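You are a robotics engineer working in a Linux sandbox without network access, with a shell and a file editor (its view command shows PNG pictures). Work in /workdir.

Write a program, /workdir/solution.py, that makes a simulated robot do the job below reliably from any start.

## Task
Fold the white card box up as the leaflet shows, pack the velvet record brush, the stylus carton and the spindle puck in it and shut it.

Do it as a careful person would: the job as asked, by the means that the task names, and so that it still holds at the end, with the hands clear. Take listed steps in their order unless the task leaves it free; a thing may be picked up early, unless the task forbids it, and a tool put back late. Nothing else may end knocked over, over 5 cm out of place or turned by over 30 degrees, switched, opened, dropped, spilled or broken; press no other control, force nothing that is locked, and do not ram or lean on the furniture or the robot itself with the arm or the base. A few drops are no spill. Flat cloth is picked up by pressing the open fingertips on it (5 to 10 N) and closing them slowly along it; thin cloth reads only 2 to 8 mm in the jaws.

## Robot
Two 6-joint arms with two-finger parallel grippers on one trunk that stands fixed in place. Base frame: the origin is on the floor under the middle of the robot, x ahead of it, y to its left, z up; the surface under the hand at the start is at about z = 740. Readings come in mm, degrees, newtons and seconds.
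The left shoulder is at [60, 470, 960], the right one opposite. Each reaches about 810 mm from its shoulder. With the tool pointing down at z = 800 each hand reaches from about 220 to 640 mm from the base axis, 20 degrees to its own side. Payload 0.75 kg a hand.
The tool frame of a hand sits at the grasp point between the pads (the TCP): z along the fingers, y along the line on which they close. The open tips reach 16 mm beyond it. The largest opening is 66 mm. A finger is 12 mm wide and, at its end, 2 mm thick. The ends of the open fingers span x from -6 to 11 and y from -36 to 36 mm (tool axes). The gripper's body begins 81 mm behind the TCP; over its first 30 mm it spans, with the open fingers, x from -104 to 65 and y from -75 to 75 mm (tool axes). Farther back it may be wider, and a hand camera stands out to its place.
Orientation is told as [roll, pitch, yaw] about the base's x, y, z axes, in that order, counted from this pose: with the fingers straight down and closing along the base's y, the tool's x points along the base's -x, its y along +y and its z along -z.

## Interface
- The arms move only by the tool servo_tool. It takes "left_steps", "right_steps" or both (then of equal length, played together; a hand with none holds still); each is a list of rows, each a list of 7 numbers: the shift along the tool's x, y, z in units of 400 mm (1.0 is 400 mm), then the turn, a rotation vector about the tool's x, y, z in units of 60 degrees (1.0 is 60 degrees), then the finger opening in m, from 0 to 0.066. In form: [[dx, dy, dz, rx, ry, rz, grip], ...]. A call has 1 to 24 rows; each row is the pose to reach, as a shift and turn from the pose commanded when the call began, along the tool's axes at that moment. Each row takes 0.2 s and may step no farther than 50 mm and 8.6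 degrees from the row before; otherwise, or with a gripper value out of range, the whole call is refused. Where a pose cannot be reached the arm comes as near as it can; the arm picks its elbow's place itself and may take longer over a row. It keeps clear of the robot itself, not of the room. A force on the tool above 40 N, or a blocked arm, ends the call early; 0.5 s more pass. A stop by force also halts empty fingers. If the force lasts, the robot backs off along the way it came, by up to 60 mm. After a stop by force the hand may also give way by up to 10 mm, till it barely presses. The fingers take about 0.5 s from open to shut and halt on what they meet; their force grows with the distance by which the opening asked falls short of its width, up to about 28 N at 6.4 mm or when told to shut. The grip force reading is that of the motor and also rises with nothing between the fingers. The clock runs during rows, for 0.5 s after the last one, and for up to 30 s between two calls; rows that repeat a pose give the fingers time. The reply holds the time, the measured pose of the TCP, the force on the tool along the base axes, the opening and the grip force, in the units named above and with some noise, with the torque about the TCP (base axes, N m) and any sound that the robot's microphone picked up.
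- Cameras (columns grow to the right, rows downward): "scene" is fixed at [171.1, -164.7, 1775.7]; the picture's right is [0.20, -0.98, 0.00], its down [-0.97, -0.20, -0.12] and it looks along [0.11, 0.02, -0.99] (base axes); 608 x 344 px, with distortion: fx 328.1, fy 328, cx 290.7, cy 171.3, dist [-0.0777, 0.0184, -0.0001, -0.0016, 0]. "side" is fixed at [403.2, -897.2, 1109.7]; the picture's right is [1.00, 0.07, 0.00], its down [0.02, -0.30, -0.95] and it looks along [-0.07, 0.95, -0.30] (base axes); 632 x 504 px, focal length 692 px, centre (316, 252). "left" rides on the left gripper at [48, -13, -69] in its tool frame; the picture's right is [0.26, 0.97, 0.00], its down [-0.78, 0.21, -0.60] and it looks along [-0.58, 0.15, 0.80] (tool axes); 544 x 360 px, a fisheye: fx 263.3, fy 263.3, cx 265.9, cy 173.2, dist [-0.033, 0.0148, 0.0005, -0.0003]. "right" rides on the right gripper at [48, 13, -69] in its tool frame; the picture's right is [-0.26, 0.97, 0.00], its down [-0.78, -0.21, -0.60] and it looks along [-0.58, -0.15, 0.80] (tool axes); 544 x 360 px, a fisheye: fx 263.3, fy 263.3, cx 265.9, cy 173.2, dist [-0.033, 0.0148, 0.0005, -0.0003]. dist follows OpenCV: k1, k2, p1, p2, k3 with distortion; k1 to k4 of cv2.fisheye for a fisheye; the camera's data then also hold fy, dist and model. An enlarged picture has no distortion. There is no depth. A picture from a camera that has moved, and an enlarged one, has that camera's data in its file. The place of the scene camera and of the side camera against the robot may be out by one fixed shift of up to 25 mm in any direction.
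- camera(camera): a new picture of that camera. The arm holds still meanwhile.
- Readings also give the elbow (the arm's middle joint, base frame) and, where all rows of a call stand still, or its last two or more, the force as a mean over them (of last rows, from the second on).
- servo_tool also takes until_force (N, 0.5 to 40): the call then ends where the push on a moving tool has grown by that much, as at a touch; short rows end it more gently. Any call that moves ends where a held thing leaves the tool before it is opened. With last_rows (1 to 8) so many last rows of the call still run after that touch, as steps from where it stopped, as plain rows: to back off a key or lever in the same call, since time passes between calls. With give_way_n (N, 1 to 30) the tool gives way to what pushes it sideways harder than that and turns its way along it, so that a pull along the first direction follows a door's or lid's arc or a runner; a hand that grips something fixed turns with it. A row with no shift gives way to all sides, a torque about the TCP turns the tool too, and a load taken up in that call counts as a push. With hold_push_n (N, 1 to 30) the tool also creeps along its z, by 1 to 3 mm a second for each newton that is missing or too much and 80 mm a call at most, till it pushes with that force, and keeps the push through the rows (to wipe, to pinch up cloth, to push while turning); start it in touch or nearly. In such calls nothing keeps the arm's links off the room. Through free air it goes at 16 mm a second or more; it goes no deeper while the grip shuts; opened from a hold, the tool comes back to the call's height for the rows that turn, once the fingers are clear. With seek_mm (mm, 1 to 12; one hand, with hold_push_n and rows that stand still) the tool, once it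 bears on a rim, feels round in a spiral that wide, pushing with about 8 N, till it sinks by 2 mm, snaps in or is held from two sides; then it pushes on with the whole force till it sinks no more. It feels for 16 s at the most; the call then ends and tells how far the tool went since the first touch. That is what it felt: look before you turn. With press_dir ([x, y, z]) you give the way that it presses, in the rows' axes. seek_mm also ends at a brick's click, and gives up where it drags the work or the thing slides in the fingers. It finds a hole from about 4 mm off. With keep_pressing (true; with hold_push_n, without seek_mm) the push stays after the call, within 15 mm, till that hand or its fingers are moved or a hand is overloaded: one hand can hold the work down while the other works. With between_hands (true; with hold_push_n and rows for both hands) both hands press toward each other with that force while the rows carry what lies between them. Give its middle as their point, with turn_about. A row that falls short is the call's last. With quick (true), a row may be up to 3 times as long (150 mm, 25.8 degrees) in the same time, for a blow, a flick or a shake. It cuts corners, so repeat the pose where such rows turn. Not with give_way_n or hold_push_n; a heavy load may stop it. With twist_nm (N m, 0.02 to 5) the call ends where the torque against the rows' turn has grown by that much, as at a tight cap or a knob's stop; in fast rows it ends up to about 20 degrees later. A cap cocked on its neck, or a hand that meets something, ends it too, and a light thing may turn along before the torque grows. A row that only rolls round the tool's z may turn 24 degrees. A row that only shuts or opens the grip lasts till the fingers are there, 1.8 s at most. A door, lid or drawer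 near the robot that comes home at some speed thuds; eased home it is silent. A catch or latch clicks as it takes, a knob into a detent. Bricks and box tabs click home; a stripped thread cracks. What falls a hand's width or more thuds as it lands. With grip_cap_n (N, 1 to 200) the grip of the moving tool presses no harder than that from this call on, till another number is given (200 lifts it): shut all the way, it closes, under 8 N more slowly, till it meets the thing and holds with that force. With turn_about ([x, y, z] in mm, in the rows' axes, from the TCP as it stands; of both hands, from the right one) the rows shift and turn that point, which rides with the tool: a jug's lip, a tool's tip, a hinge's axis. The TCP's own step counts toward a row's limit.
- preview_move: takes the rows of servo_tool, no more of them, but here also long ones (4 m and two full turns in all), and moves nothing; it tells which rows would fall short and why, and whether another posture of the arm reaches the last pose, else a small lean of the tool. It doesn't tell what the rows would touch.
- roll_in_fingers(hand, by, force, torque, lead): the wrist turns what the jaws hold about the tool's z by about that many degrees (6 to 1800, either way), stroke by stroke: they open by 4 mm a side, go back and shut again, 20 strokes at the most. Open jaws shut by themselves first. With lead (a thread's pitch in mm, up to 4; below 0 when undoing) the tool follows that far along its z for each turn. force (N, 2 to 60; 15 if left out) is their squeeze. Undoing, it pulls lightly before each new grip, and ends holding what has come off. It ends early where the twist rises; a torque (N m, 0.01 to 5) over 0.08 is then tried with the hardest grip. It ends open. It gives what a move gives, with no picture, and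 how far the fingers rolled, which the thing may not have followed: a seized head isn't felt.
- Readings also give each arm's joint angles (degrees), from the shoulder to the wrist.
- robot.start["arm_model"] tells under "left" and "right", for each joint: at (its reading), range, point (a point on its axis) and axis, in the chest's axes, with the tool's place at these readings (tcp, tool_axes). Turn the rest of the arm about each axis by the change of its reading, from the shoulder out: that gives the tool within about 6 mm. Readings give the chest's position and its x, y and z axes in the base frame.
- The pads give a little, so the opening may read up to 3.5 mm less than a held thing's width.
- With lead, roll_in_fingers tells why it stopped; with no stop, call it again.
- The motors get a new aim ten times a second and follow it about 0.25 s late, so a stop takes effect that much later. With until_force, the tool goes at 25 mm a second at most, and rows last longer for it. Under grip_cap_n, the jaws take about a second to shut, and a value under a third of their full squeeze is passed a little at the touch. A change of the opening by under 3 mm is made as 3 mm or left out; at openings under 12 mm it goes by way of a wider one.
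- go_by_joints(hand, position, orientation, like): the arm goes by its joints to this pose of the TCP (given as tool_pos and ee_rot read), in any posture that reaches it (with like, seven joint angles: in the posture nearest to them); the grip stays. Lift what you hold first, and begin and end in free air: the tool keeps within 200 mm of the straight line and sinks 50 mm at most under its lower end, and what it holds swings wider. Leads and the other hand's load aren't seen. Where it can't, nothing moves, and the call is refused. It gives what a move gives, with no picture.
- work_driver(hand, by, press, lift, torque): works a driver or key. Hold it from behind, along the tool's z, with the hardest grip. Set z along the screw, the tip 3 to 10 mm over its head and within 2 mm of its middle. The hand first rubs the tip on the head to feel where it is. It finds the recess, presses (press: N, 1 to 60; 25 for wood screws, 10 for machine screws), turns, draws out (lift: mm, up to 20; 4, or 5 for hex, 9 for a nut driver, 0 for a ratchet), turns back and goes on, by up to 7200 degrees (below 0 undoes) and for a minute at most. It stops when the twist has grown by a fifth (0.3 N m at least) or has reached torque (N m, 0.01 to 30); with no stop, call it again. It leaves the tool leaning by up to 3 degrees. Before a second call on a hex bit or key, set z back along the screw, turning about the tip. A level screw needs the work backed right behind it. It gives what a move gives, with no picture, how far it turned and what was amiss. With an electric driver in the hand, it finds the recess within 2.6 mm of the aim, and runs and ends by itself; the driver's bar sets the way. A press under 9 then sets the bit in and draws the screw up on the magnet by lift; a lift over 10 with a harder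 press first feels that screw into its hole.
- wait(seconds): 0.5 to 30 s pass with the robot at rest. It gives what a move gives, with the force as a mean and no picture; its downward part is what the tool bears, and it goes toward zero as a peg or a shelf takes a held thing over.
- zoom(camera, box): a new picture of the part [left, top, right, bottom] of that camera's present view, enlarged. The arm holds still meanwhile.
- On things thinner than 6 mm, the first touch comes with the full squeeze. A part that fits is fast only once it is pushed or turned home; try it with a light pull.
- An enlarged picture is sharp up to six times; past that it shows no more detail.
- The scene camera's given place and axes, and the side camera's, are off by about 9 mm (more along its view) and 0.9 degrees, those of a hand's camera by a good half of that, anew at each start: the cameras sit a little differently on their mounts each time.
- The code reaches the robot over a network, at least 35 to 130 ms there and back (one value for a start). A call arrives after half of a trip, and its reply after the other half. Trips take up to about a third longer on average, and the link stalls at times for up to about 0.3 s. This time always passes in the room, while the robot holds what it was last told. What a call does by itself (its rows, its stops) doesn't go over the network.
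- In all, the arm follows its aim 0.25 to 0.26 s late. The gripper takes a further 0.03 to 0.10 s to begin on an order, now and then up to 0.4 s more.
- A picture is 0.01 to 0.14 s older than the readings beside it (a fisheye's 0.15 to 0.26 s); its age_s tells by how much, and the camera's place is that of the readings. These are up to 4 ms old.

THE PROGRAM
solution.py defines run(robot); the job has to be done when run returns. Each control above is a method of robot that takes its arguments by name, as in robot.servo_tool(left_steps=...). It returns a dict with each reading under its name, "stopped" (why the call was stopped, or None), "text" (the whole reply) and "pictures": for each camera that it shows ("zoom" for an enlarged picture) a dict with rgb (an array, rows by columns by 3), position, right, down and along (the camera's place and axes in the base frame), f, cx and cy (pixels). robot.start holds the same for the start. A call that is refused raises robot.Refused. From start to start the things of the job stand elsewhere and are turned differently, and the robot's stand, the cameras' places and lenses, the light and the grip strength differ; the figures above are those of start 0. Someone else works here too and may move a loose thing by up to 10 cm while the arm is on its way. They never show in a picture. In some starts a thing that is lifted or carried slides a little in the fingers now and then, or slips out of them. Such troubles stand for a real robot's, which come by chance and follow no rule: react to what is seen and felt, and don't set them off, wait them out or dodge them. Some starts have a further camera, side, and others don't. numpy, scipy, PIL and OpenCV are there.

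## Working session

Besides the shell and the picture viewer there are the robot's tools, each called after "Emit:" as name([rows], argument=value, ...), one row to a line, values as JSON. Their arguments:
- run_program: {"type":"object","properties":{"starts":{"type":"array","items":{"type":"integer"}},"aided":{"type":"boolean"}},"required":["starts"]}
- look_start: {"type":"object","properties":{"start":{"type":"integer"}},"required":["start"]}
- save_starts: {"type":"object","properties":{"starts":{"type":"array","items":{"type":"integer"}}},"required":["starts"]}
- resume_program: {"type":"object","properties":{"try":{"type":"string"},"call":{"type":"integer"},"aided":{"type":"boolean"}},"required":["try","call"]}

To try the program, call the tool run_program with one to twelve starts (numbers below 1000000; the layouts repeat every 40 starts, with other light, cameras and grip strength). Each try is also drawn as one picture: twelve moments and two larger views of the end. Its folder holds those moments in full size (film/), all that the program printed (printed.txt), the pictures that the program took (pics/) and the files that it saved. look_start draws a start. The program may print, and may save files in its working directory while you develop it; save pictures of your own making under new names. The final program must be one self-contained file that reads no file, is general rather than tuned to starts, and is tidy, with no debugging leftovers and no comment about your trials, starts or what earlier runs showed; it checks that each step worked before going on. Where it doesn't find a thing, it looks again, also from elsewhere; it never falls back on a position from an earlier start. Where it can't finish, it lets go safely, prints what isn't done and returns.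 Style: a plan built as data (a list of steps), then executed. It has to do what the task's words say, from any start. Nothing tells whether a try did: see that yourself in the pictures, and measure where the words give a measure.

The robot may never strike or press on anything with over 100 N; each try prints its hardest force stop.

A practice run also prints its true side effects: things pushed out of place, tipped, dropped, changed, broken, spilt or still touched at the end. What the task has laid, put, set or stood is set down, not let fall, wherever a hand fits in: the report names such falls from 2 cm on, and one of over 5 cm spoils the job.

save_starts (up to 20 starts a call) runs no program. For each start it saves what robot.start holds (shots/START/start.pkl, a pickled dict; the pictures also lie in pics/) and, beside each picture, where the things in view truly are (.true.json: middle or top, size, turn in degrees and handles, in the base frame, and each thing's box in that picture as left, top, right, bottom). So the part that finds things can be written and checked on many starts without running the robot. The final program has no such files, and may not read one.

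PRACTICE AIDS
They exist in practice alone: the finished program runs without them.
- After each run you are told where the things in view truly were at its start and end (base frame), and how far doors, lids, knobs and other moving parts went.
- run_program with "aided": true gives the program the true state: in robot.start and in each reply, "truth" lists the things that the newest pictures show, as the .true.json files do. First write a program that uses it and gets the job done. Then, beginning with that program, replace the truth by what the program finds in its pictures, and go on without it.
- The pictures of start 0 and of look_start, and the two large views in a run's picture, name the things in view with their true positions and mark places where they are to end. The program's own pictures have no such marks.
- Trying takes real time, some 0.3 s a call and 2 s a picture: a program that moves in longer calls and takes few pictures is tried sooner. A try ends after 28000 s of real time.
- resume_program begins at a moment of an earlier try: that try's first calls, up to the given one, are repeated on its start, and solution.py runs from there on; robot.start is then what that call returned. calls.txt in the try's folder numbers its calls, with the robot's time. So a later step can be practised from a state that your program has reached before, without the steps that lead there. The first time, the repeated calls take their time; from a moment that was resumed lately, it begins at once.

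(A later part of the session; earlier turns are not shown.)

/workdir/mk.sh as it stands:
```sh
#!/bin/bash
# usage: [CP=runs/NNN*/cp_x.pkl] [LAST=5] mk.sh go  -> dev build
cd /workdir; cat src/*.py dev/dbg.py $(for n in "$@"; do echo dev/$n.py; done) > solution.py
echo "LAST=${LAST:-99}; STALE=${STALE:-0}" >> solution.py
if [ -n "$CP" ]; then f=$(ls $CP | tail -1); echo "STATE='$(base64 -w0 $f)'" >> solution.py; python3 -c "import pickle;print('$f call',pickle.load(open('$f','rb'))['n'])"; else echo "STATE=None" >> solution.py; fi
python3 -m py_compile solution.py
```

Emit:
resume_program(try="089_start95", call=106, aided=true)

```text
start 95: the program ran to its end; ended at 1459 s after 548 calls; force stops 0; side effects: none; picture: runs/092_start95/film.png
truly, at the start (base frame, mm): white card box middle [410.0, 167.0, 741.0], turned -19.0 degrees; velvet record brush middle [597.0, -169.0, 750.0], turned 117.0 degrees; white card box inside top [410.0, 168.0, 743.0], turned -19.0 degrees; stylus carton middle [402.0, -95.0, 749.0], turned -61.0 degrees; spindle puck middle [516.0, -56.0, 748.0], turned 7.0 degrees; white card box inner wall middle [356.0, 8.0, 741.0], turned to -0.0 degrees (shut 90.0, open 0.0); white card box wall top middle [366.0, 36.0, 741.0], turned to -0.0 degrees (shut 90.0, open 0.0); white card box left front ear middle [268.0, 101.0, 741.0], turned to -0.0 degrees (shut 90.0, open 0.0); white card box front wall middle [375.0, 64.0, 741.0], turned to -0.0 degrees (shut 90.0, open 0.0); white card box left side middle [303.0, 203.0, 741.0], turned to -0.0 degrees (shut 90.0, open 0.0); white card box right front ear middle [483.0, 29.0, 741.0], turned to -0.0 degrees (shut 90.0, open 0.0); white card box left back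 ear middle [337.0, 305.0, 741.0], turned to 0.0 degrees (shut 90.0, open 0.0); white card box back wall middle [445.0, 269.0, 741.0], turned to -0.0 degrees (shut 90.0, open 0.0); white card box right side middle [517.0, 131.0, 741.0], turned to -0.0 degrees (shut 90.0, open 0.0); white card box right back ear middle [551.0, 232.0, 741.0], turned to 0.0 degrees (shut 90.0, open 0.0)
truly, at the end (base frame, mm): white card box middle [400.0, -16.0, 741.0], turned 0.0 degrees; velvet record brush middle [379.0, 4.0, 753.0], turned -180.0 degrees; white card box inside top [400.0, -14.0, 743.0], turned 0.0 degrees; white card box wall top middle [399.0, -95.0, 795.0], turned to 83.1 degrees (shut 90.0, open 0.0); patching spool middle [446.0, -740.0, 767.0], turned -90.0 degrees; white card box left front ear middle [342.0, -94.0, 768.0], turned to 89.6 degrees (shut 90.0, open 0.0); white card box front wall middle [399.0, -98.0, 768.0], turned to 89.5 degrees (shut 90.0, open 0.0); white card box lid flap middle [399.0, -86.0, 777.0], turned to 88.8 degrees (shut 90.0, open 0.0); white card box inner wall middle [399.0, -91.0, 769.0], turned to 96.0 degrees (shut 90.0, open 0.0); white card box left back ear middle [343.0, 63.0, 768.0], turned to 89.5 degrees (shut 90.0, open 0.0); white card box back wall middle [400.0, 67.0, 768.0], turned to 87.5 degrees (shut 90.0, open 0.0); white card box right front ear middle [456.0, -95.0, 768.0], turned to 89.6 degrees (shut 90.0, open 0.0)
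truly, parts that move: white card box inner wall turns from 90 (shut) to 0 (open) degrees: -0 at the start, -0 to 110.3 on the way, 96 at the end; white card box wall top turns from 90 (shut) to 0 (open) degrees: -0 at the start, -0.1 to 97.4 on the way, 83.1 at the end; white card box left front ear turns from 90 (shut) to 0 (open) degrees: -0 at the start, -72.4 to 157.4 on the way, 89.6 at the end; white card box front wall turns from 90 (shut) to 0 (open) degrees: -0 at the start, -0.1 to 90.5 on the way, 89.5 at the end; white card box left side turns from 90 (shut) to 0 (open) degrees: -0 at the start, -0 to 159 on the way, 90.1 at the end; white card box right front ear turns from 90 (shut) to 0 (open) degrees: -0 at the start, -71.4 to 161.3 on the way, 89.6 at the end; white card box left back ear turns from 90 (shut) to 0 (open) degrees: 0 at the start, -72.4 to 168.3 on the way, 89.5 at the end; white card box back wall turns from 90 (shut) to 0 (open) degrees: -0 at the start, -0.1 to 90.5 on the way, 87.5 at the end
```

```bash
cd /workdir && python3 dev/sm.py 092 | cut -c1-700; echo; python3 dev/sm.py 089_start95 | cut -c1-700; tail -3 runs/092_start95/log.txt | cut -c1-700
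```

```text
===== runs/092_start95
4@106 slide 37>13 64>30 slip 94>47 137>70 slip 158>93 | 5@186 38>14 67>32 97>49 137>71 slip 144>88 159>95 | 6@261 slide 88>43 161>89 | 7@299 90>44 157>87 | 8@322 93>45 168>93 | 9@345 94>46 168>93 | 10@368 26/9>7/-0 33/9>11/0 | 11@392 87>43 click 90>90 | 12@430 44>18 154>92 | 13@457 44>18 81>40 158>94 | 14@493 45>18 83>40 111>56 | 15@528 40>14 90/62>44/35 [BWest48] [LIDest29] | 16@555 g:brush,0,0,0 | 17@574 g:carton,0,0,0 | 18@593 g:puck,0,0,0 | 19@612 90/59>90/59 69>69 89/91>87/91 DONE BW=88 LID=91 FL=89 RW=91 LW=94 RS=90 LS=90 (400, -16, 741, 0, 0)

===== runs/089_start95
3@54 g:brush,0,15,0 g:carton,0,0,0 g:puck,45,0,-16 | 4@106 slide 35>14 68>32 98>48 137>41 114>35 104>51 138>42 slide <233 FAIL 313/348> 141>85 [RSest41] {the box is not seen where it should be} 156>92 | 5@254 39>14 68>32 98>48 137>70 149>91 | 6@312 slide 89>44 162>89 | 7@350 92>45 156>87 | 8@373 92>45 168>94 | 9@398 91>45 167>93 | 10@421 25/10>6/0 33/9>11/0 | 11@446 88>44 click 90>90 | 12@481 43>17 82>39 157>94 | 13@518 slide 45>18 81>39 158>95 | 14@571 45>18 84>41 106>53 | 15@605 41>14 [BWest7] [LIDest3] 91/63>44/35 [BWest54] [LIDest19] | 16@632 g:brush,0,0,-8 | 17@651 g:carton,0,0,0 | 18@672 g:puck,0,0,0 | 19@694 [LIDest31] <702 FAIL 127/187> [LIDest31] {the box is not seen where it should
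  651 travel:1243<go_home:1248 l [-67.9 439.3 250.8] e [-0.4 -0.1  0.8] F [ 8 -2  3] o66.0/0.1 
  652 travel:1243<go_home:1248 r [ -82.7 -420.4  250.1] e [0.5 0.1 0.1] F [10  1  2] o65.7/0.2 
#### ALL DONE  {'box': (400, -16, 741, 0, 0), 'brush': (379, 4, 753, -180, 0), 'carton': (371, -49, 752, -90, 0), 'puck': (430, -51, 751, -81, 0), 'LW': 93.6, 'LBE': 89.5, 'LID': 90.6, 'FL': 88.8, 'BW': 87.5, 'LS': 90.1, 'RW': 91.4, 'tin': (576, -720, 757, -90, 0), 'spool': (446, -740, 767, -90, 0), 'RBE': 89.5, 'RFE': 89.6, 'IW': 96.0, 'WT': 83.1, 'LFE': 89.6, 'FW': 89.5, 'RS': 90.1, 'leaflet': (812, 119, 873, -86, 0)}
```

View /workdir/runs/092_start95/film.png

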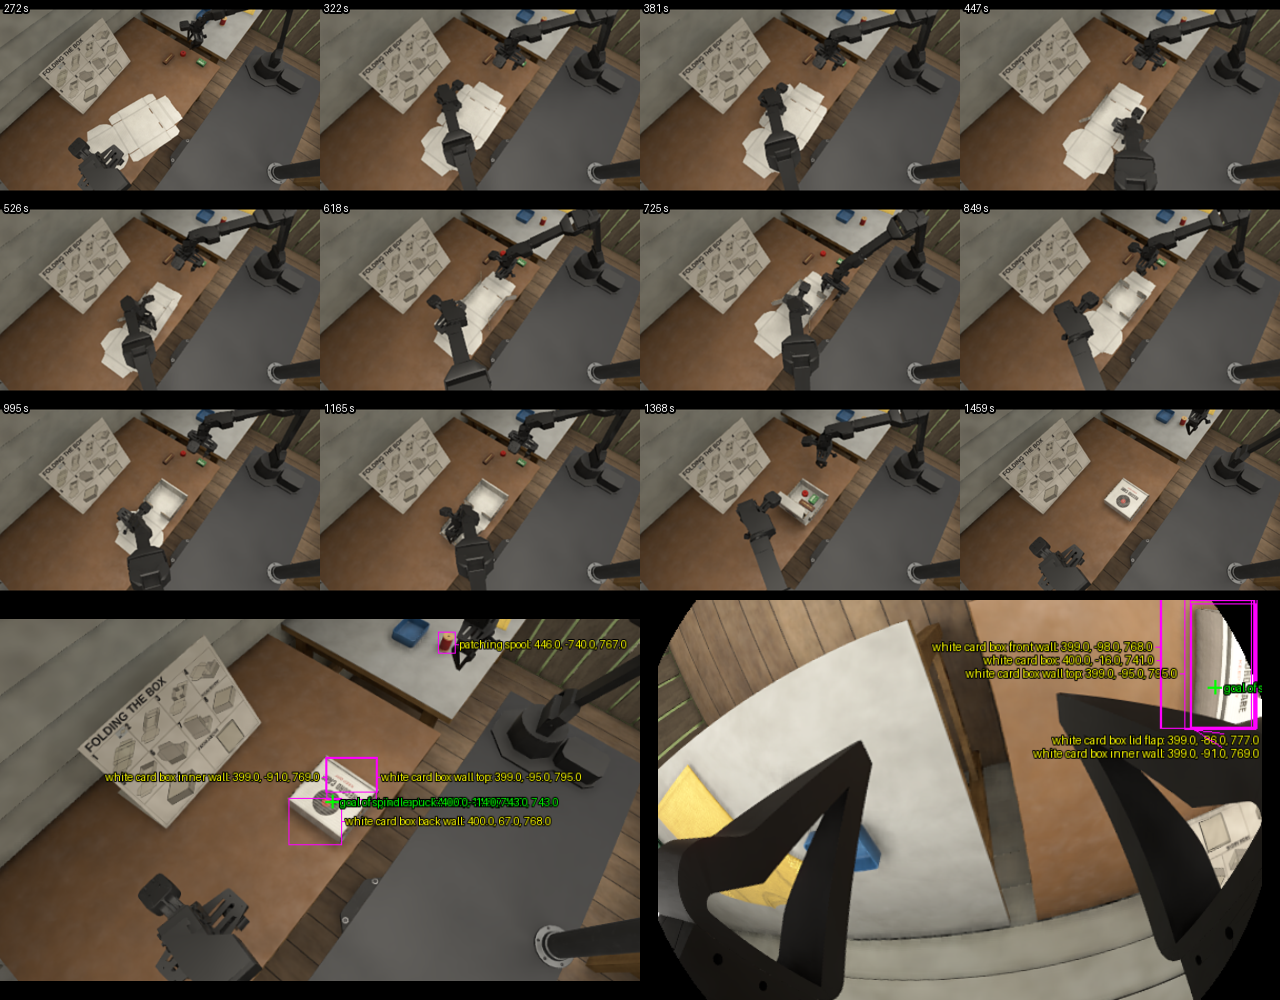

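```bash
cd /workdir && ./mk.sh go
```

```text
(no output)
```

Emit:
run_program(starts=[120,121,122,123,124,125,126,127,128,129], aided=true)

```text
start 120: the program ran to its end; ended at 1518 s after 684 calls; force stops 0; side effects: none; picture: runs/093_start120/film.png
truly, at the start (base frame, mm): white card box middle [299.0, -28.0, 741.0], turned 4.0 degrees; velvet record brush middle [555.0, -329.0, 750.0], turned -96.0 degrees; white card box inside top [299.0, -26.0, 743.0], turned 4.0 degrees; stylus carton middle [414.0, -326.0, 749.0], turned -95.0 degrees; spindle puck middle [236.0, -306.0, 748.0], turned -141.0 degrees; white card box right side middle [412.0, -21.0, 741.0], turned to -0.0 degrees (shut 90.0, open 0.0); white card box back wall middle [292.0, 80.0, 741.0], turned to -0.0 degrees (shut 90.0, open 0.0); white card box right back ear middle [405.0, 86.0, 741.0], turned to 0.0 degrees (shut 90.0, open 0.0); white card box front wall middle [306.0, -136.0, 741.0], turned to -0.0 degrees (shut 90.0, open 0.0); white card box right front ear middle [419.0, -128.0, 741.0], turned to -0.0 degrees (shut 90.0, open 0.0); white card box wall top middle [308.0, -166.0, 741.0], turned to -0.0 degrees (shut 90.0, open 0.0); white card box left side middle [186.0, -35.0, 741.0], turned to -0.0 degrees (shut 90.0, open 0.0); white card box inner wall middle [310.0, -195.0, 741.0], turned to -0.0 degrees (shut 90.0, open 0.0); white card box left back ear middle [180.0, 72.0, 741.0], turned to 0.0 degrees (shut 90.0, open 0.0); white card box left front ear middle [193.0, -142.0, 741.0], turned to -0.0 degrees (shut 90.0, open 0.0); white card box lid middle [286.0, 183.0, 741.0], turned to 0.0 degrees (shut 90.0, open 0.0)
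truly, at the end (base frame, mm): white card box middle [395.0, -11.0, 741.0], turned -3.0 degrees; velvet record brush middle [400.0, 10.0, 753.0], turned -3.0 degrees; white card box inside top [395.0, -9.0, 743.0], turned -3.0 degrees; stylus carton middle [364.0, -41.0, 752.0], turned 87.0 degrees; spindle puck middle [425.0, -49.0, 751.0], turned 125.0 degrees; white card box wall top middle [391.0, -89.0, 794.0], turned to 91.2 degrees (shut 90.0, open 0.0); white card box front wall middle [391.0, -93.0, 768.0], turned to 89.5 degrees (shut 90.0, open 0.0); white card box left front ear middle [334.0, -86.0, 768.0], turned to 89.6 degrees (shut 90.0, open 0.0); white card box inner wall middle [391.0, -86.0, 768.0], turned to 88.6 degrees (shut 90.0, open 0.0); white card box lid flap middle [391.0, -81.0, 772.0], turned to 86.8 degrees (shut 90.0, open 0.0); white card box right front ear middle [448.0, -92.0, 768.0], turned to 89.6 degrees (shut 90.0, open 0.0); white card box left back ear middle [342.0, 71.0, 768.0], turned to 89.5 degrees (shut 90.0, open 0.0); white card box back wall middle [400.0, 72.0, 768.0], turned to 87.6 degrees (shut 90.0, open 0.0)
truly, parts that move: white card box right side turns from 90 (shut) to 0 (open) degrees: -0 at the start, -0 to 157.4 on the way, 90.1 at the end; white card box back wall turns from 90 (shut) to 0 (open) degrees: -0 at the start, -0.1 to 90.5 on the way, 87.6 at the end; white card box right back ear turns from 90 (shut) to 0 (open) degrees: 0 at the start, -67.5 to 168 on the way, 89.5 at the end; white card box front wall turns from 90 (shut) to 0 (open) degrees: -0 at the start, -0.1 to 90.6 on the way, 89.5 at the end; white card box right front ear turns from 90 (shut) to 0 (open) degrees: -0 at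 the start, -67.6 to 162.2 on the way, 89.6 at the end; white card box wall top turns from 90 (shut) to 0 (open) degrees: -0 at the start, -0.1 to 98.1 on the way, 91.2 at the end; white card box left side turns from 90 (shut) to 0 (open) degrees: -0 at the start, -0 to 157.9 on the way, 90.2 at the end; white card box inner wall turns from 90 (shut) to 0 (open) degrees: -0 at the start, -0 to 109.7 on the way, 88.6 at the end

start 121: the program ran to its end; ended at 1586 s after 697 calls; force stops 1, the hardest at 41 N; side effects: none; picture: runs/093_start121/film.png
truly, at the start (base frame, mm): white card box middle [451.0, 249.0, 741.0], turned 34.0 degrees; velvet record brush middle [427.0, -64.0, 750.0], turned -132.0 degrees; white card box inside top [450.0, 251.0, 743.0], turned 34.0 degrees; stylus carton middle [568.0, -51.0, 749.0], turned -42.0 degrees; spindle puck middle [404.0, -223.0, 748.0], turned -91.0 degrees; white card box back wall middle [391.0, 339.0, 741.0], turned to -0.0 degrees (shut 90.0, open 0.0); white card box left side middle [356.0, 187.0, 741.0], turned to -0.0 degrees (shut 90.0, open 0.0); white card box left back ear middle [297.0, 276.0, 741.0], turned to 0.0 degrees (shut 90.0, open 0.0); white card box front wall middle [510.0, 159.0, 741.0], turned to -0.0 degrees (shut 90.0, open 0.0); white card box right side middle [545.0, 312.0, 741.0], turned to -0.0 degrees (shut 90.0, open 0.0); white card box left front ear middle [416.0, 97.0, 741.0], turned to -0.0 degrees (shut 90.0, open 0.0); white card box right back ear middle [485.0, 401.0, 741.0], turned to 0.0 degrees (shut 90.0, open 0.0); white card box lid middle [334.0, 425.0, 741.0], turned to 0.0 degrees (shut 90.0, open 0.0); white card box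 left lid wing middle [246.0, 371.0, 741.0], turned to 0.0 degrees (shut 90.0, open 0.0); white card box wall top middle [527.0, 134.0, 741.0], turned to -0.0 degrees (shut 90.0, open 0.0); white card box inner wall middle [543.0, 110.0, 741.0], turned to -0.0 degrees (shut 90.0, open 0.0)
truly, at the end (base frame, mm): white card box middle [409.0, -5.0, 741.0], turned 1.0 degrees; velvet record brush middle [389.0, 11.0, 753.0], turned 0.0 degrees; white card box inside top [409.0, -3.0, 743.0], turned 1.0 degrees; stylus carton middle [374.0, -39.0, 752.0], turned -90.0 degrees; spindle puck middle [438.0, -39.0, 752.0], turned 177.0 degrees; patching spool middle [396.0, -690.0, 767.0], turned -90.0 degrees; notions tin middle [526.0, -670.0, 757.0], turned -90.0 degrees; white card box wall top middle [410.0, -83.0, 795.0], turned to 84.4 degrees (shut 90.0, open 0.0); white card box left front ear middle [352.0, -84.0, 768.0], turned to 89.6 degrees (shut 90.0, open 0.0); white card box front wall middle [410.0, -86.0, 768.0], turned to 89.5 degrees (shut 90.0, open 0.0); white card box left back ear middle [351.0, 73.0, 768.0], turned to 89.5 degrees (shut 90.0, open 0.0); white card box back wall middle [408.0, 78.0, 768.0], turned to 87.6 degrees (shut 90.0, open 0.0); white card box inner wall middle [409.0, -80.0, 769.0], turned to 95.5 degrees (shut 90.0, open 0.0); white card box lid flap middle [409.0, -75.0, 773.0], turned to 86.8 degrees (shut 90.0, open 0.0); white card box right front ear middle [467.0, -83.0, 768.0], turned to 89.6 degrees (shut 90.0, open 0.0); white card box right back ear middle [465.0, 74.0, 768.0], turned to 89.5 degrees (shut 90.0, open 0.0)
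truly, parts that move: white card box back wall turns from 90 (shut) to 0 (open) degrees: -0 at the start, -1.6 to 90.5 on the way, 87.6 at the end; white card box left side turns from 90 (shut) to 0 (open) degrees: -0 at the start, -0 to 153.3 on the way, 90 at the end; white card box left back ear turns from 90 (shut) to 0 (open) degrees: 0 at the start, -53.6 to 167.2 on the way, 89.5 at the end; white card box front wall turns from 90 (shut) to 0 (open) degrees: -0 at the start, -0.1 to 90.6 on the way, 89.5 at the end; white card box right side turns from 90 (shut) to 0 (open) degrees: -0 at the start, -0 to 157.5 on the way, 90 at the end; white card box left front ear turns from 90 (shut) to 0 (open) degrees: -0 at the start, -53.6 to 158.4 on the way, 89.6 at the end; white card box right back ear turns from 90 (shut) to 0 (open) degrees: 0 at the start, -68.8 to 168.8 on the way, 89.5 at the end; white card box lid turns from 90 (shut) to 0 (open) degrees: 0 at the start, -0.5 to 92.1 on the way, 92.1 at the end

start 122: the program ran to its end; ended at 1515 s after 675 calls; force stops 0; side effects: none; picture: runs/093_start122/film.png
truly, at the start (base frame, mm): white card box middle [474.0, 157.0, 741.0], turned -9.0 degrees; velvet record brush middle [285.0, -23.0, 750.0], turned -102.0 degrees; white card box inside top [475.0, 159.0, 743.0], turned -9.0 degrees; stylus carton middle [426.0, -140.0, 749.0], turned 38.0 degrees; spindle puck middle [349.0, -321.0, 748.0], turned -148.0 degrees; white card box left side middle [363.0, 176.0, 741.0], turned to -0.0 degrees (shut 90.0, open 0.0); white card box left front ear middle [345.0, 70.0, 741.0], turned to -0.0 degrees (shut 90.0, open 0.0); white card box front wall middle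 [456.0, 50.0, 741.0], turned to -0.0 degrees (shut 90.0, open 0.0); white card box left back ear middle [381.0, 282.0, 741.0], turned to 0.0 degrees (shut 90.0, open 0.0); white card box wall top middle [452.0, 21.0, 741.0], turned to -0.0 degrees (shut 90.0, open 0.0); white card box inner wall middle [447.0, -8.0, 741.0], turned to -0.0 degrees (shut 90.0, open 0.0); white card box back wall middle [492.0, 264.0, 741.0], turned to -0.0 degrees (shut 90.0, open 0.0); white card box right side middle [586.0, 138.0, 741.0], turned to -0.0 degrees (shut 90.0, open 0.0); white card box right front ear middle [568.0, 32.0, 741.0], turned to -0.0 degrees (shut 90.0, open 0.0); white card box left lid wing middle [409.0, 386.0, 741.0], turned to 0.0 degrees (shut 90.0, open 0.0); white card box right back ear middle [604.0, 245.0, 741.0], turned to 0.0 degrees (shut 90.0, open 0.0)
truly, at the end (base frame, mm): white card box middle [395.0, -4.0, 741.0], turned 1.0 degrees; velvet record brush middle [381.0, 12.0, 753.0], turned 1.0 degrees; white card box inside top [395.0, -2.0, 743.0], turned 1.0 degrees; stylus carton middle [371.0, -41.0, 752.0], turned 91.0 degrees; spindle puck middle [426.0, -29.0, 751.0], turned -10.0 degrees; white card box wall top middle [396.0, -83.0, 795.0], turned to 84.6 degrees (shut 90.0, open 0.0); white card box left front ear middle [339.0, -84.0, 768.0], turned to 89.6 degrees (shut 90.0, open 0.0); white card box back wall middle [393.0, 79.0, 768.0], turned to 87.6 degrees (shut 90.0, open 0.0); white card box left back ear middle [336.0, 73.0, 768.0], turned to 89.5 degrees (shut 90.0, open 0.0); white card box front wall middle [396.0, -86.0, 768.0], turned to 89.5 degrees (shut 90.0, open 0.0); patching spool middle [346.0, -790.0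, 767.0], turned -90.0 degrees; white card box inner wall middle [396.0, -79.0, 769.0], turned to 94.6 degrees (shut 90.0, open 0.0); white card box lid flap middle [396.0, -74.0, 773.0], turned to 87.5 degrees (shut 90.0, open 0.0); white card box right back ear middle [450.0, 75.0, 768.0], turned to 89.5 degrees (shut 90.0, open 0.0); white card box right front ear middle [453.0, -81.0, 768.0], turned to 89.6 degrees (shut 90.0, open 0.0); notions tin middle [476.0, -770.0, 757.0], turned -90.0 degrees
truly, parts that move: white card box left side turns from 90 (shut) to 0 (open) degrees: -0 at the start, -0 to 151.3 on the way, 90.1 at the end; white card box left front ear turns from 90 (shut) to 0 (open) degrees: -0 at the start, -46.5 to 159.4 on the way, 89.6 at the end; white card box front wall turns from 90 (shut) to 0 (open) degrees: -0 at the start, -0.1 to 90.5 on the way, 89.5 at the end; white card box left back ear turns from 90 (shut) to 0 (open) degrees: 0 at the start, -46.4 to 168.6 on the way, 89.5 at the end; white card box wall top turns from 90 (shut) to 0 (open) degrees: -0 at the start, -0.1 to 97.7 on the way, 84.6 at the end; white card box inner wall turns from 90 (shut) to 0 (open) degrees: -0 at the start, -0 to 113.6 on the way, 94.6 at the end; white card box back wall turns from 90 (shut) to 0 (open) degrees: -0 at the start, -0.2 to 90.6 on the way, 87.6 at the end; white card box right side turns from 90 (shut) to 0 (open) degrees: -0 at the start, -0 to 157.6 on the way, 90.2 at the end

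start 123: the program ran to its end; ended at 1634 s after 710 calls; force stops 1, the hardest at 40 N; side effects: none; picture: runs/093_start123/film.png
truly, at the start (base frame, mm): white card box middle [373.0, 128.0, 741.0], turned -5.0 degrees; velvet record brush middle [611.0, -111.0, 750.0], turned 70.0 degrees; white card box inside top [373.0, 130.0, 743.0], turned -5.0 degrees; stylus carton middle [514.0, -223.0, 749.0], turned 130.0 degrees; spindle puck middle [343.0, -191.0, 748.0], turned -122.0 degrees; white card box inner wall middle [358.0, -39.0, 741.0], turned to -0.0 degrees (shut 90.0, open 0.0); white card box left side middle [260.0, 138.0, 741.0], turned to -0.0 degrees (shut 90.0, open 0.0); white card box front wall middle [363.0, 20.0, 741.0], turned to -0.0 degrees (shut 90.0, open 0.0); white card box wall top middle [361.0, -9.0, 741.0], turned to -0.0 degrees (shut 90.0, open 0.0); white card box left front ear middle [251.0, 31.0, 741.0], turned to -0.0 degrees (shut 90.0, open 0.0); white card box back wall middle [382.0, 236.0, 741.0], turned to -0.0 degrees (shut 90.0, open 0.0); white card box left back ear middle [269.0, 245.0, 741.0], turned to 0.0 degrees (shut 90.0, open 0.0); white card box right side middle [486.0, 118.0, 741.0], turned to -0.0 degrees (shut 90.0, open 0.0); white card box right front ear middle [476.0, 11.0, 741.0], turned to -0.0 degrees (shut 90.0, open 0.0); white card box right back ear middle [495.0, 226.0, 741.0], turned to 0.0 degrees (shut 90.0, open 0.0); white card box lid middle [391.0, 339.0, 741.0], turned to 0.0 degrees (shut 90.0, open 0.0)
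truly, at the end (base frame, mm): white card box middle [403.0, 2.0, 741.0], turned 2.0 degrees; velvet record brush middle [390.0, 18.0, 753.0], turned -178.0 degrees; white card box inside top [403.0, 4.0, 743.0], turned 2.0 degrees; stylus carton middle [371.0, -33.0, 752.0], turned 92.0 degrees; spindle puck middle [433.0, -35.0, 751.0], turned 148.0 degrees; white card box wall top middle [405.0, -76.0, 795.0], turned to 86.2 degrees (shut 90.0, open 0.0); white card box left front ear middle [348.0, -78.0, 768.0], turned to 89.6 degrees (shut 90.0, open 0.0); white card box front wall middle [405.0, -80.0, 768.0], turned to 89.5 degrees (shut 90.0, open 0.0); white card box left back ear middle [343.0, 79.0, 768.0], turned to 89.5 degrees (shut 90.0, open 0.0); white card box back wall middle [400.0, 85.0, 768.0], turned to 87.6 degrees (shut 90.0, open 0.0); white card box inner wall middle [405.0, -73.0, 769.0], turned to 93.0 degrees (shut 90.0, open 0.0); white card box lid flap middle [405.0, -68.0, 773.0], turned to 87.4 degrees (shut 90.0, open 0.0); patching spool middle [396.0, -790.0, 767.0], turned -90.0 degrees; white card box right front ear middle [462.0, -74.0, 768.0], turned to 89.6 degrees (shut 90.0, open 0.0); white card box right back ear middle [457.0, 82.0, 768.0], turned to 89.5 degrees (shut 90.0, open 0.0)
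truly, parts that move: white card box inner wall turns from 90 (shut) to 0 (open) degrees: -0 at the start, -0 to 109.3 on the way, 93 at the end; white card box left side turns from 90 (shut) to 0 (open) degrees: -0 at the start, -0 to 152.9 on the way, 90.1 at the end; white card box front wall turns from 90 (shut) to 0 (open) degrees: -0 at the start, -0.1 to 90.5 on the way, 89.5 at the end; white card box wall top turns from 90 (shut) to 0 (open) degrees: -0 at the start, -0.1 to 97.5 on the way, 86.2 at the end; white card box left front ear turns from 90 (shut) to 0 (open) degrees: -0 at the start, -52.3 to 158.9 on the way, 89.6 at the end; white card box back wall turns from 90 (shut) to 0 (open) degrees: -0 at the start, -1.1 to 90.5 on the way, 87.6 at the end; white card box left back ear turns from 90 (shut) to 0 (open) degrees: 0 at the start, -52.3 to 168.2 on the way, 89.5 at the end; white card box right side turns from 90 (shut) to 0 (open) degrees: -0 at the start, -0 to 156.5 on the way, 89.9 at the end

start 124: the program ran to its end; ended at 1513 s after 674 calls; force stops 0; side effects: none; picture: runs/093_start124/film.png
truly, at the start (base frame, mm): white card box middle [373.0, 35.0, 741.0], turned -31.0 degrees; velvet record brush middle [300.0, -325.0, 750.0], turned -33.0 degrees; white card box inside top [373.0, 36.0, 743.0], turned -31.0 degrees; stylus carton middle [567.0, -198.0, 749.0], turned -81.0 degrees; spindle puck middle [348.0, -243.0, 748.0], turned -25.0 degrees; white card box front wall middle [317.0, -58.0, 741.0], turned to -0.0 degrees (shut 90.0, open 0.0); white card box left side middle [275.0, 93.0, 741.0], turned to -0.0 degrees (shut 90.0, open 0.0); white card box wall top middle [302.0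, -84.0, 741.0], turned to -0.0 degrees (shut 90.0, open 0.0); white card box right side middle [470.0, -23.0, 741.0], turned to -0.0 degrees (shut 90.0, open 0.0); white card box back wall middle [428.0, 128.0, 741.0], turned to -0.0 degrees (shut 90.0, open 0.0); white card box left front ear middle [220.0, 0.0, 741.0], turned to -0.0 degrees (shut 90.0, open 0.0); white card box inner wall middle [287.0, -109.0, 741.0], turned to -0.0 degrees (shut 90.0, open 0.0); white card box right front ear middle [414.0, -116.0, 741.0], turned to -0.0 degrees (shut 90.0, open 0.0); white card box left back ear middle [331.0, 185.0, 741.0], turned to 0.0 degrees (shut 90.0, open 0.0); white card box right back ear middle [525.0, 69.0, 741.0], turned to 0.0 degrees (shut 90.0, open 0.0); white card box lid middle [481.0, 216.0, 741.0], turned to 0.0 degrees (shut 90.0, open 0.0)
truly, at the end (base frame, mm): white card box middle [407.0, 4.0, 741.0], turned -1.0 degrees; velvet record brush middle [398.0, 20.0, 753.0], turned -2.0 degrees; white card box inside top [407.0, 5.0, 743.0], turned -1.0 degrees; stylus carton middle [373.0, -29.0, 752.0], turned -92.0 degrees; spindle puck middle [435.0, -37.0, 751.0], turned -119.0 degrees; white card box wall top middle [405.0, -75.0, 795.0], turned to 85.3 degrees (shut 90.0, open 0.0); white card box left back ear middle [351.0, 83.0, 768.0], turned to 91.0 degrees (shut 90.0, open 0.0); white card box back wall middle [409.0, 86.0, 768.0], turned to 87.7 degrees (shut 90.0, open 0.0); white card box left front ear middle [348.0, -73.0, 768.0], turned to 89.6 degrees (shut 90.0, open 0.0); white card box front wall middle [405.0, -78.0, 768.0], turned to 89.5 degrees (shut 90.0, open 0.0); white card box inner wall middle [405.0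, -71.0, 769.0], turned to 93.9 degrees (shut 90.0, open 0.0); white card box lid flap middle [405.0, -67.0, 773.0], turned to 87.6 degrees (shut 90.0, open 0.0); white card box right front ear middle [462.0, -76.0, 768.0], turned to 89.6 degrees (shut 90.0, open 0.0); white card box right back ear middle [465.0, 80.0, 768.0], turned to 90.7 degrees (shut 90.0, open 0.0)
truly, parts that move: white card box front wall turns from 90 (shut) to 0 (open) degrees: -0 at the start, -0.1 to 90.5 on the way, 89.5 at the end; white card box left side turns from 90 (shut) to 0 (open) degrees: -0 at the start, -0 to 156 on the way, 90.3 at the end; white card box wall top turns from 90 (shut) to 0 (open) degrees: -0 at the start, -0.1 to 97.7 on the way, 85.3 at the end; white card box right side turns from 90 (shut) to 0 (open) degrees: -0 at the start, -0 to 156.6 on the way, 90.3 at the end; white card box back wall turns from 90 (shut) to 0 (open) degrees: -0 at the start, -0.1 to 90.6 on the way, 87.7 at the end; white card box left front ear turns from 90 (shut) to 0 (open) degrees: -0 at the start, -64.8 to 157.4 on the way, 89.6 at the end; white card box inner wall turns from 90 (shut) to 0 (open) degrees: -0 at the start, -0 to 109.7 on the way, 93.9 at the end; white card box right front ear turns from 90 (shut) to 0 (open) degrees: -0 at the start, -67.8 to 159.9 on the way, 89.6 at the end

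start 125: the program ran to its end; ended at 1650 s after 729 calls; force stops 0; side effects: none; picture: runs/093_start125/film.png
truly, at the start (base frame, mm): white card box middle [405.0, 69.0, 741.0], turned -21.0 degrees; velvet record brush middle [603.0, -36.0, 750.0], turned 124.0 degrees; white card box inside top [405.0, 70.0, 743.0], turned -21.0 degrees; stylus carton middle [493.0, -256.0, 749.0], turned -10.0 degrees; spindle puck middle [437.0, -193.0, 748.0], turned -76.0 degrees; white card box inner wall middle [343.0, -87.0, 741.0], turned to -0.0 degrees (shut 90.0, open 0.0); white card box wall top middle [354.0, -60.0, 741.0], turned to -0.0 degrees (shut 90.0, open 0.0); white card box left side middle [299.0, 110.0, 741.0], turned to -0.0 degrees (shut 90.0, open 0.0); white card box front wall middle [365.0, -32.0, 741.0], turned to -0.0 degrees (shut 90.0, open 0.0); white card box left back ear middle [339.0, 210.0, 741.0], turned to 0.0 degrees (shut 90.0, open 0.0); white card box back wall middle [444.0, 169.0, 741.0], turned to -0.0 degrees (shut 90.0, open 0.0); white card box left front ear middle [260.0, 10.0, 741.0], turned to -0.0 degrees (shut 90.0, open 0.0); white card box right front ear middle [470.0, -73.0, 741.0], turned to -0.0 degrees (shut 90.0, open 0.0); white card box left lid wing middle [388.0, 306.0, 741.0], turned to 0.0 degrees (shut 90.0, open 0.0); white card box right side middle [510.0, 27.0, 741.0], turned to -0.0 degrees (shut 90.0, open 0.0); white card box lid middle [482.0, 265.0, 741.0], turned to 0.0 degrees (shut 90.0, open 0.0)
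truly, at the end (base frame, mm): white card box middle [409.0, -13.0, 741.0], turned 4.0 degrees; velvet record brush middle [387.0, 2.0, 753.0], turned -176.0 degrees; white card box inside top [409.0, -11.0, 743.0], turned 4.0 degrees; stylus carton middle [378.0, -52.0, 752.0], turned -86.0 degrees; spindle puck middle [438.0, -48.0, 751.0], turned -163.0 degrees; white card box wall top middle [415.0, -91.0, 795.0], turned to 83.8 degrees (shut 90.0, open 0.0); white card box left front ear middle [358.0, -95.0, 768.0], turned to 89.6 degrees (shut 90.0, open 0.0); white card box front wall middle [415.0, -94.0, 768.0], turned to 89.5 degrees (shut 90.0, open 0.0); white card box lid flap middle [414.0, -83.0, 776.0], turned to 88.5 degrees (shut 90.0, open 0.0); white card box inner wall middle [414.0, -87.0, 769.0], turned to 95.4 degrees (shut 90.0, open 0.0); patching spool middle [396.0, -790.0, 767.0], turned -90.0 degrees; white card box back wall middle [404.0, 70.0, 768.0], turned to 87.5 degrees (shut 90.0, open 0.0); white card box left back ear middle [348.0, 62.0, 768.0], turned to 89.5 degrees (shut 90.0, open 0.0); white card box right front ear middle [471.0, -87.0, 768.0], turned to 89.6 degrees (shut 90.0, open 0.0); white card box right back ear middle [461.0, 69.0, 768.0], turned to 89.5 degrees (shut 90.0, open 0.0)
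truly, parts that move: white card box inner wall turns from 90 (shut) to 0 (open) degrees: -0 at the start, -0 to 110.2 on the way, 95.4 at the end; white card box wall top turns from 90 (shut) to 0 (open) degrees: -0 at the start, -0.1 to 98.2 on the way, 83.8 at the end; white card box left side turns from 90 (shut) to 0 (open) degrees: -0 at the start, -0 to 161.6 on the way, 91 at the end; white card box front wall turns from 90 (shut) to 0 (open) degrees: -0 at the start, -0.1 to 90.6 on the way, 89.5 at the end; white card box left back ear turns from 90 (shut) to 0 (open) degrees: 0 at the start, -78.9 to 167.5 on the way, 89.5 at the end; white card box back wall turns from 90 (shut) to 0 (open) degrees: -0 at the start, -1.9 to 90.6 on the way, 87.5 at the end; white card box left front ear turns from 90 (shut) to 0 (open) degrees: -0 at the start, -78.9 to 160.6 on the way, 89.6 at the end; white card box right front ear turns from 90 (shut) to 0 (open) degrees: -0 at the start, -78.9 to 159.8 on the way, 89.6 at the end

start 126: the program ran to its end; ended at 1606 s after 700 calls; force stops 0; side effects: none; picture: runs/093_start126/film.png
truly, at the start (base frame, mm): white card box middle [373.0, 138.0, 741.0], turned 21.0 degrees; velvet record brush middle [451.0, -194.0, 750.0], turned 78.0 degrees; white card box inside top [372.0, 140.0, 743.0], turned 21.0 degrees; stylus carton middle [275.0, -112.0, 749.0], turned 50.0 degrees; spindle puck middle [217.0, 30.0, 748.0], turned 154.0 degrees; white card box left side middle [268.0, 97.0, 741.0], turned to -0.0 degrees (shut 90.0, open 0.0); white card box back wall middle [334.0, 239.0, 741.0], turned to -0.0 degrees (shut 90.0, open 0.0); white card box left back ear middle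 [229.0, 197.0, 741.0], turned to 0.0 degrees (shut 90.0, open 0.0); white card box front wall middle [412.0, 37.0, 741.0], turned to -0.0 degrees (shut 90.0, open 0.0); white card box right side middle [479.0, 179.0, 741.0], turned to -0.0 degrees (shut 90.0, open 0.0); white card box left front ear middle [307.0, -3.0, 741.0], turned to -0.0 degrees (shut 90.0, open 0.0); white card box wall top middle [423.0, 9.0, 741.0], turned to -0.0 degrees (shut 90.0, open 0.0); white card box right back ear middle [440.0, 279.0, 741.0], turned to 0.0 degrees (shut 90.0, open 0.0); white card box inner wall middle [434.0, -18.0, 741.0], turned to -0.0 degrees (shut 90.0, open 0.0); white card box lid middle [297.0, 335.0, 741.0], turned to 0.0 degrees (shut 90.0, open 0.0); white card box right front ear middle [517.0, 79.0, 741.0], turned to -0.0 degrees (shut 90.0, open 0.0)
truly, at the end (base frame, mm): white card box middle [421.0, -26.0, 741.0], turned 1.0 degrees; velvet record brush middle [407.0, -10.0, 753.0], turned 1.0 degrees; white card box inside top [421.0, -24.0, 743.0], turned 1.0 degrees; stylus carton middle [391.0, -58.0, 752.0], turned -89.0 degrees; spindle puck middle [451.0, -61.0, 751.0], turned 65.0 degrees; patching spool middle [296.0, -690.0, 767.0], turned -90.0 degrees; notions tin middle [426.0, -670.0, 757.0], turned -90.0 degrees; box leaflet middle [660.0, 256.0, 873.0], turned -77.0 degrees; white card box wall top middle [422.0, -104.0, 795.0], turned to 82.8 degrees (shut 90.0, open 0.0); white card box left front ear middle [365.0, -105.0, 768.0], turned to 89.6 degrees (shut 90.0, open 0.0); white card box front wall middle [422.0, -107.0, 768.0], turned to 89.5 degrees (shut 90.0, open 0.0); white card box inner wall middle [422.0, -100.0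, 769.0], turned to 96.4 degrees (shut 90.0, open 0.0); white card box lid flap middle [422.0, -96.0, 773.0], turned to 87.4 degrees (shut 90.0, open 0.0); white card box right front ear middle [479.0, -103.0, 768.0], turned to 89.6 degrees (shut 90.0, open 0.0); white card box left back ear middle [362.0, 52.0, 768.0], turned to 89.5 degrees (shut 90.0, open 0.0); white card box back wall middle [419.0, 57.0, 768.0], turned to 87.6 degrees (shut 90.0, open 0.0)
truly, parts that move: white card box left side turns from 90 (shut) to 0 (open) degrees: -0 at the start, -0 to 157.1 on the way, 89.9 at the end; white card box back wall turns from 90 (shut) to 0 (open) degrees: -0 at the start, -1.5 to 90.5 on the way, 87.6 at the end; white card box left back ear turns from 90 (shut) to 0 (open) degrees: 0 at the start, -67.8 to 168.1 on the way, 89.5 at the end; white card box front wall turns from 90 (shut) to 0 (open) degrees: -0 at the start, -0.1 to 90.5 on the way, 89.5 at the end; white card box right side turns from 90 (shut) to 0 (open) degrees: -0 at the start, -0 to 157.1 on the way, 89.9 at the end; white card box left front ear turns from 90 (shut) to 0 (open) degrees: -0 at the start, -67.9 to 159.4 on the way, 89.6 at the end; white card box wall top turns from 90 (shut) to 0 (open) degrees: -0 at the start, -0.1 to 97.3 on the way, 82.8 at the end; white card box right back ear turns from 90 (shut) to 0 (open) degrees: 0 at the start, -67 to 168.1 on the way, 89.5 at the end

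start 127: the program ran to its end; ended at 1745 s after 758 calls; force stops 0; side effects: none; picture: runs/093_start127/film.png
truly, at the start (base frame, mm): white card box middle [316.0, 110.0, 741.0], turned 12.0 degrees; velvet record brush middle [561.0, -133.0, 750.0], turned -33.0 degrees; white card box inside top [315.0, 112.0, 743.0], turned 12.0 degrees; stylus carton middle [337.0, -185.0, 749.0], turned -73.0 degrees; spindle puck middle [408.0, -345.0, 748.0], turned -13.0 degrees; white card box left side middle [205.0, 87.0, 741.0], turned to 0.0 degrees (shut 90.0, open 0.0); white card box front wall middle [338.0, 4.0, 741.0], turned to -0.0 degrees (shut 90.0, open 0.0); white card box left front ear middle [227.0, -18.0, 741.0], turned to -0.0 degrees (shut 90.0, open 0.0); white card box wall top middle [344.0, -25.0, 741.0], turned to -0.0 degrees (shut 90.0, open 0.0); white card box inner wall middle [350.0, -54.0, 741.0], turned to -0.0 degrees (shut 90.0, open 0.0); white card box back wall middle [294.0, 216.0, 741.0], turned to -0.0 degrees (shut 90.0, open 0.0); white card box left back ear middle [183.0, 193.0, 741.0], turned to 0.0 degrees (shut 90.0, open 0.0); white card box right side middle [427.0, 133.0, 741.0], turned to -0.0 degrees (shut 90.0, open 0.0); white card box right front ear middle [448.0, 28.0, 741.0], turned to -0.0 degrees (shut 90.0, open 0.0); white card box right back ear middle [405.0, 238.0, 741.0], turned to 0.0 degrees (shut 90.0, open 0.0); white card box lid middle [273.0, 317.0, 741.0], turned to 0.0 degrees (shut 90.0, open 0.0)
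truly, at the end (base frame, mm): white card box middle [396.0, 1.0, 741.0], turned 0.0 degrees; velvet record brush middle [379.0, 17.0, 753.0], turned 0.0 degrees; white card box inside top [396.0, 2.0, 743.0], turned 0.0 degrees; stylus carton middle [364.0, -30.0, 752.0], turned -90.0 degrees; spindle puck middle [422.0, -37.0, 751.0], turned -102.0 degrees; white card box wall top middle [396.0, -78.0, 795.0], turned to 82.1 degrees (shut 90.0, open 0.0); white card box left front ear middle [338.0, -78.0, 768.0], turned to 89.6 degrees (shut 90.0, open 0.0); white card box front wall middle [396.0, -81.0, 768.0], turned to 89.5 degrees (shut 90.0, open 0.0); white card box left back ear middle [338.0, 79.0, 768.0], turned to 89.5 degrees (shut 90.0, open 0.0); white card box back wall middle [396.0, 83.0, 768.0], turned to 87.6 degrees (shut 90.0, open 0.0); white card box inner wall middle [396.0, -74.0, 769.0], turned to 97.1 degrees (shut 90.0, open 0.0); white card box lid flap middle [396.0, -70.0, 772.0], turned to 87.4 degrees (shut 90.0, open 0.0); patching spool middle [346.0, -790.0, 767.0], turned -90.0 degrees; white card box right front ear middle [453.0, -78.0, 768.0], turned to 89.6 degrees (shut 90.0, open 0.0); white card box right back ear middle [453.0, 79.0, 768.0], turned to 89.5 degrees (shut 90.0, open 0.0)
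truly, parts that move: white card box left side turns from 90 (shut) to 0 (open) degrees: 0 at the start, 0 to 151.9 on the way, 90.1 at the end; white card box front wall turns from 90 (shut) to 0 (open) degrees: -0 at the start, -0.1 to 90.5 on the way, 89.5 at the end; white card box left front ear turns from 90 (shut) to 0 (open) degrees: -0 at the start, -48.6 to 157.6 on the way, 89.6 at the end; white card box wall top turns from 90 (shut) to 0 (open) degrees: -0 at the start, -0.1 to 97.6 on the way, 82.1 at the end; white card box inner wall turns from 90 (shut) to 0 (open) degrees: -0 at the start, -0 to 111.9 on the way, 97.1 at the end; white card box back wall turns from 90 (shut) to 0 (open) degrees: -0 at the start, -0.1 to 90.5 on the way, 87.6 at the end; white card box left back ear turns from 90 (shut) to 0 (open) degrees: 0 at the start, -48.6 to 166.4 on the way, 89.5 at the end; white card box right side turns from 90 (shut) to 0 (open) degrees: -0 at the start, -0 to 157.5 on the way, 90.1 at the end

start 128: the program ran to its end; ended at 1566 s after 698 calls; force stops 0; side effects: none; picture: runs/093_start128/film.png
truly, at the start (base frame, mm): white card box middle [343.0, 69.0, 741.0], turned 3.0 degrees; velvet record brush middle [422.0, -366.0, 750.0], turned -64.0 degrees; white card box inside top [343.0, 71.0, 743.0], turned 3.0 degrees; stylus carton middle [437.0, -241.0, 749.0], turned 93.0 degrees; spindle puck middle [465.0, -150.0, 748.0], turned 19.0 degrees; white card box inner wall middle [352.0, -98.0, 741.0], turned to -0.0 degrees (shut 90.0, open 0.0); white card box front wall middle [349.0, -39.0, 741.0], turned to -0.0 degrees (shut 90.0, open 0.0); white card box right side middle [456.0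, 76.0, 741.0], turned to -0.0 degrees (shut 90.0, open 0.0); white card box back wall middle [336.0, 177.0, 741.0], turned to -0.0 degrees (shut 90.0, open 0.0); white card box left side middle [230.0, 62.0, 741.0], turned to -0.0 degrees (shut 90.0, open 0.0); white card box wall top middle [351.0, -69.0, 741.0], turned to -0.0 degrees (shut 90.0, open 0.0); white card box right front ear middle [462.0, -32.0, 741.0], turned to -0.0 degrees (shut 90.0, open 0.0); white card box left front ear middle [236.0, -45.0, 741.0], turned to -0.0 degrees (shut 90.0, open 0.0); white card box right back ear middle [449.0, 183.0, 741.0], turned to 0.0 degrees (shut 90.0, open 0.0); white card box left back ear middle [224.0, 170.0, 741.0], turned to 0.0 degrees (shut 90.0, open 0.0); white card box lid middle [330.0, 280.0, 741.0], turned to 0.0 degrees (shut 90.0, open 0.0)
truly, at the end (base frame, mm): white card box middle [403.0, -6.0, 741.0], turned -2.0 degrees; velvet record brush middle [386.0, 11.0, 753.0], turned -1.0 degrees; white card box inside top [403.0, -4.0, 743.0], turned -2.0 degrees; stylus carton middle [368.0, -39.0, 752.0], turned 88.0 degrees; spindle puck middle [430.0, -40.0, 751.0], turned 107.0 degrees; white card box wall top middle [401.0, -85.0, 795.0], turned to 84.6 degrees (shut 90.0, open 0.0); white card box left front ear middle [344.0, -83.0, 768.0], turned to 89.6 degrees (shut 90.0, open 0.0); white card box front wall middle [400.0, -88.0, 768.0], turned to 89.5 degrees (shut 90.0, open 0.0); box leaflet middle [631.0, 179.0, 873.0], turned -87.0 degrees; white card box left back ear middle [348.0, 74.0, 768.0], turned to 89.5 degrees (shut 90.0, open 0.0); white card box inner wall middle [401.0, -81.0, 769.0], turned to 94.6 degrees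 (shut 90.0, open 0.0); patching spool middle [346.0, -790.0, 767.0], turned -90.0 degrees; white card box back wall middle [405.0, 77.0, 768.0], turned to 87.6 degrees (shut 90.0, open 0.0); white card box lid flap middle [401.0, -76.0, 773.0], turned to 87.5 degrees (shut 90.0, open 0.0); white card box right front ear middle [458.0, -86.0, 768.0], turned to 89.6 degrees (shut 90.0, open 0.0)
truly, parts that move: white card box inner wall turns from 90 (shut) to 0 (open) degrees: -0 at the start, -0 to 110.4 on the way, 94.6 at the end; white card box front wall turns from 90 (shut) to 0 (open) degrees: -0 at the start, -0.1 to 90.6 on the way, 89.5 at the end; white card box right side turns from 90 (shut) to 0 (open) degrees: -0 at the start, -0 to 153.3 on the way, 90.3 at the end; white card box back wall turns from 90 (shut) to 0 (open) degrees: -0 at the start, -1.9 to 90.5 on the way, 87.6 at the end; white card box left side turns from 90 (shut) to 0 (open) degrees: -0 at the start, -0 to 155.6 on the way, 90.3 at the end; white card box wall top turns from 90 (shut) to 0 (open) degrees: -0 at the start, -0.1 to 97.9 on the way, 84.6 at the end; white card box right front ear turns from 90 (shut) to 0 (open) degrees: -0 at the start, -53.8 to 161.8 on the way, 89.6 at the end; white card box left front ear turns from 90 (shut) to 0 (open) degrees: -0 at the start, -63.7 to 160.8 on the way, 89.6 at the end

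start 129: the program ran to its end; ended at 1560 s after 672 calls; force stops 0; side effects: none; picture: runs/093_start129/film.png
truly, at the start (base frame, mm): white card box middle [270.0, 11.0, 741.0], turned -1.0 degrees; velvet record brush middle [241.0, -269.0, 750.0], turned 113.0 degrees; white card box inside top [270.0, 13.0, 743.0], turned -1.0 degrees; stylus carton middle [418.0, -183.0, 749.0], turned -77.0 degrees; spindle puck middle [356.0, -360.0, 748.0], turned -156.0 degrees; white card box right side middle [383.0, 10.0, 741.0], turned to -0.0 degrees (shut 90.0, open 0.0); white card box right back ear middle [384.0, 117.0, 741.0], turned to 0.0 degrees (shut 90.0, open 0.0); white card box right front ear middle [381.0, -98.0, 741.0], turned to -0.0 degrees (shut 90.0, open 0.0); white card box back wall middle [271.0, 119.0, 741.0], turned to -0.0 degrees (shut 90.0, open 0.0); white card box front wall middle [268.0, -97.0, 741.0], turned to -0.0 degrees (shut 90.0, open 0.0); white card box wall top middle [268.0, -127.0, 741.0], turned to -0.0 degrees (shut 90.0, open 0.0); white card box inner wall middle [267.0, -156.0, 741.0], turned to -0.0 degrees (shut 90.0, open 0.0); white card box left side middle [156.0, 13.0, 741.0], turned to -0.0 degrees (shut 90.0, open 0.0); white card box right lid wing middle [375.0, 224.0, 741.0], turned to 0.0 degrees (shut 90.0, open 0.0); white card box lid middle [272.0, 222.0, 741.0], turned to 0.0 degrees (shut 90.0, open 0.0); white card box left back ear middle [158.0, 120.0, 741.0], turned to 0.0 degrees (shut 90.0, open 0.0)
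truly, at the end (base frame, mm): white card box middle [407.0, 0.0, 741.0], turned -1.0 degrees; velvet record brush middle [406.0, 15.0, 753.0], turned 179.0 degrees; white card box inside top [407.0, 2.0, 743.0], turned -1.0 degrees; stylus carton middle [375.0, -33.0, 752.0], turned -92.0 degrees; spindle puck middle [434.0, -37.0, 751.0], turned 113.0 degrees; white card box wall top middle [405.0, -78.0, 795.0], turned to 84.5 degrees (shut 90.0, open 0.0); white card box back wall middle [409.0, 83.0, 768.0], turned to 87.6 degrees (shut 90.0, open 0.0); white card box front wall middle [405.0, -82.0, 768.0], turned to 89.5 degrees (shut 90.0, open 0.0); white card box inner wall middle [405.0, -75.0, 769.0], turned to 94.6 degrees (shut 90.0, open 0.0); white card box lid flap middle [405.0, -70.0, 772.0], turned to 87.3 degrees (shut 90.0, open 0.0); white card box right back ear middle [466.0, 77.0, 768.0], turned to 89.5 degrees (shut 90.0, open 0.0); white card box right front ear middle [462.0, -80.0, 768.0], turned to 89.6 degrees (shut 90.0, open 0.0)
truly, parts that move: white card box right side turns from 90 (shut) to 0 (open) degrees: -0 at the start, -0 to 158.3 on the way, 90.1 at the end; white card box right back ear turns from 90 (shut) to 0 (open) degrees: 0 at the start, -71.4 to 169 on the way, 89.5 at the end; white card box right front ear turns from 90 (shut) to 0 (open) degrees: -0 at the start, -71.4 to 158.6 on the way, 89.6 at the end; white card box back wall turns from 90 (shut) to 0 (open) degrees: -0 at the start, -0.1 to 90.6 on the way, 87.6 at the end; white card box front wall turns from 90 (shut) to 0 (open) degrees: -0 at the start, -0.1 to 90.5 on the way, 89.5 at the end; white card box wall top turns from 90 (shut) to 0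 (open) degrees: -0 at the start, -0.2 to 98.1 on the way, 84.5 at the end; white card box inner wall turns from 90 (shut) to 0 (open) degrees: -0 at the start, -0 to 109.9 on the way, 94.6 at the end; white card box left side turns from 90 (shut) to 0 (open) degrees: -0 at the start, -0 to 157.3 on the way, 90.1 at the end
```

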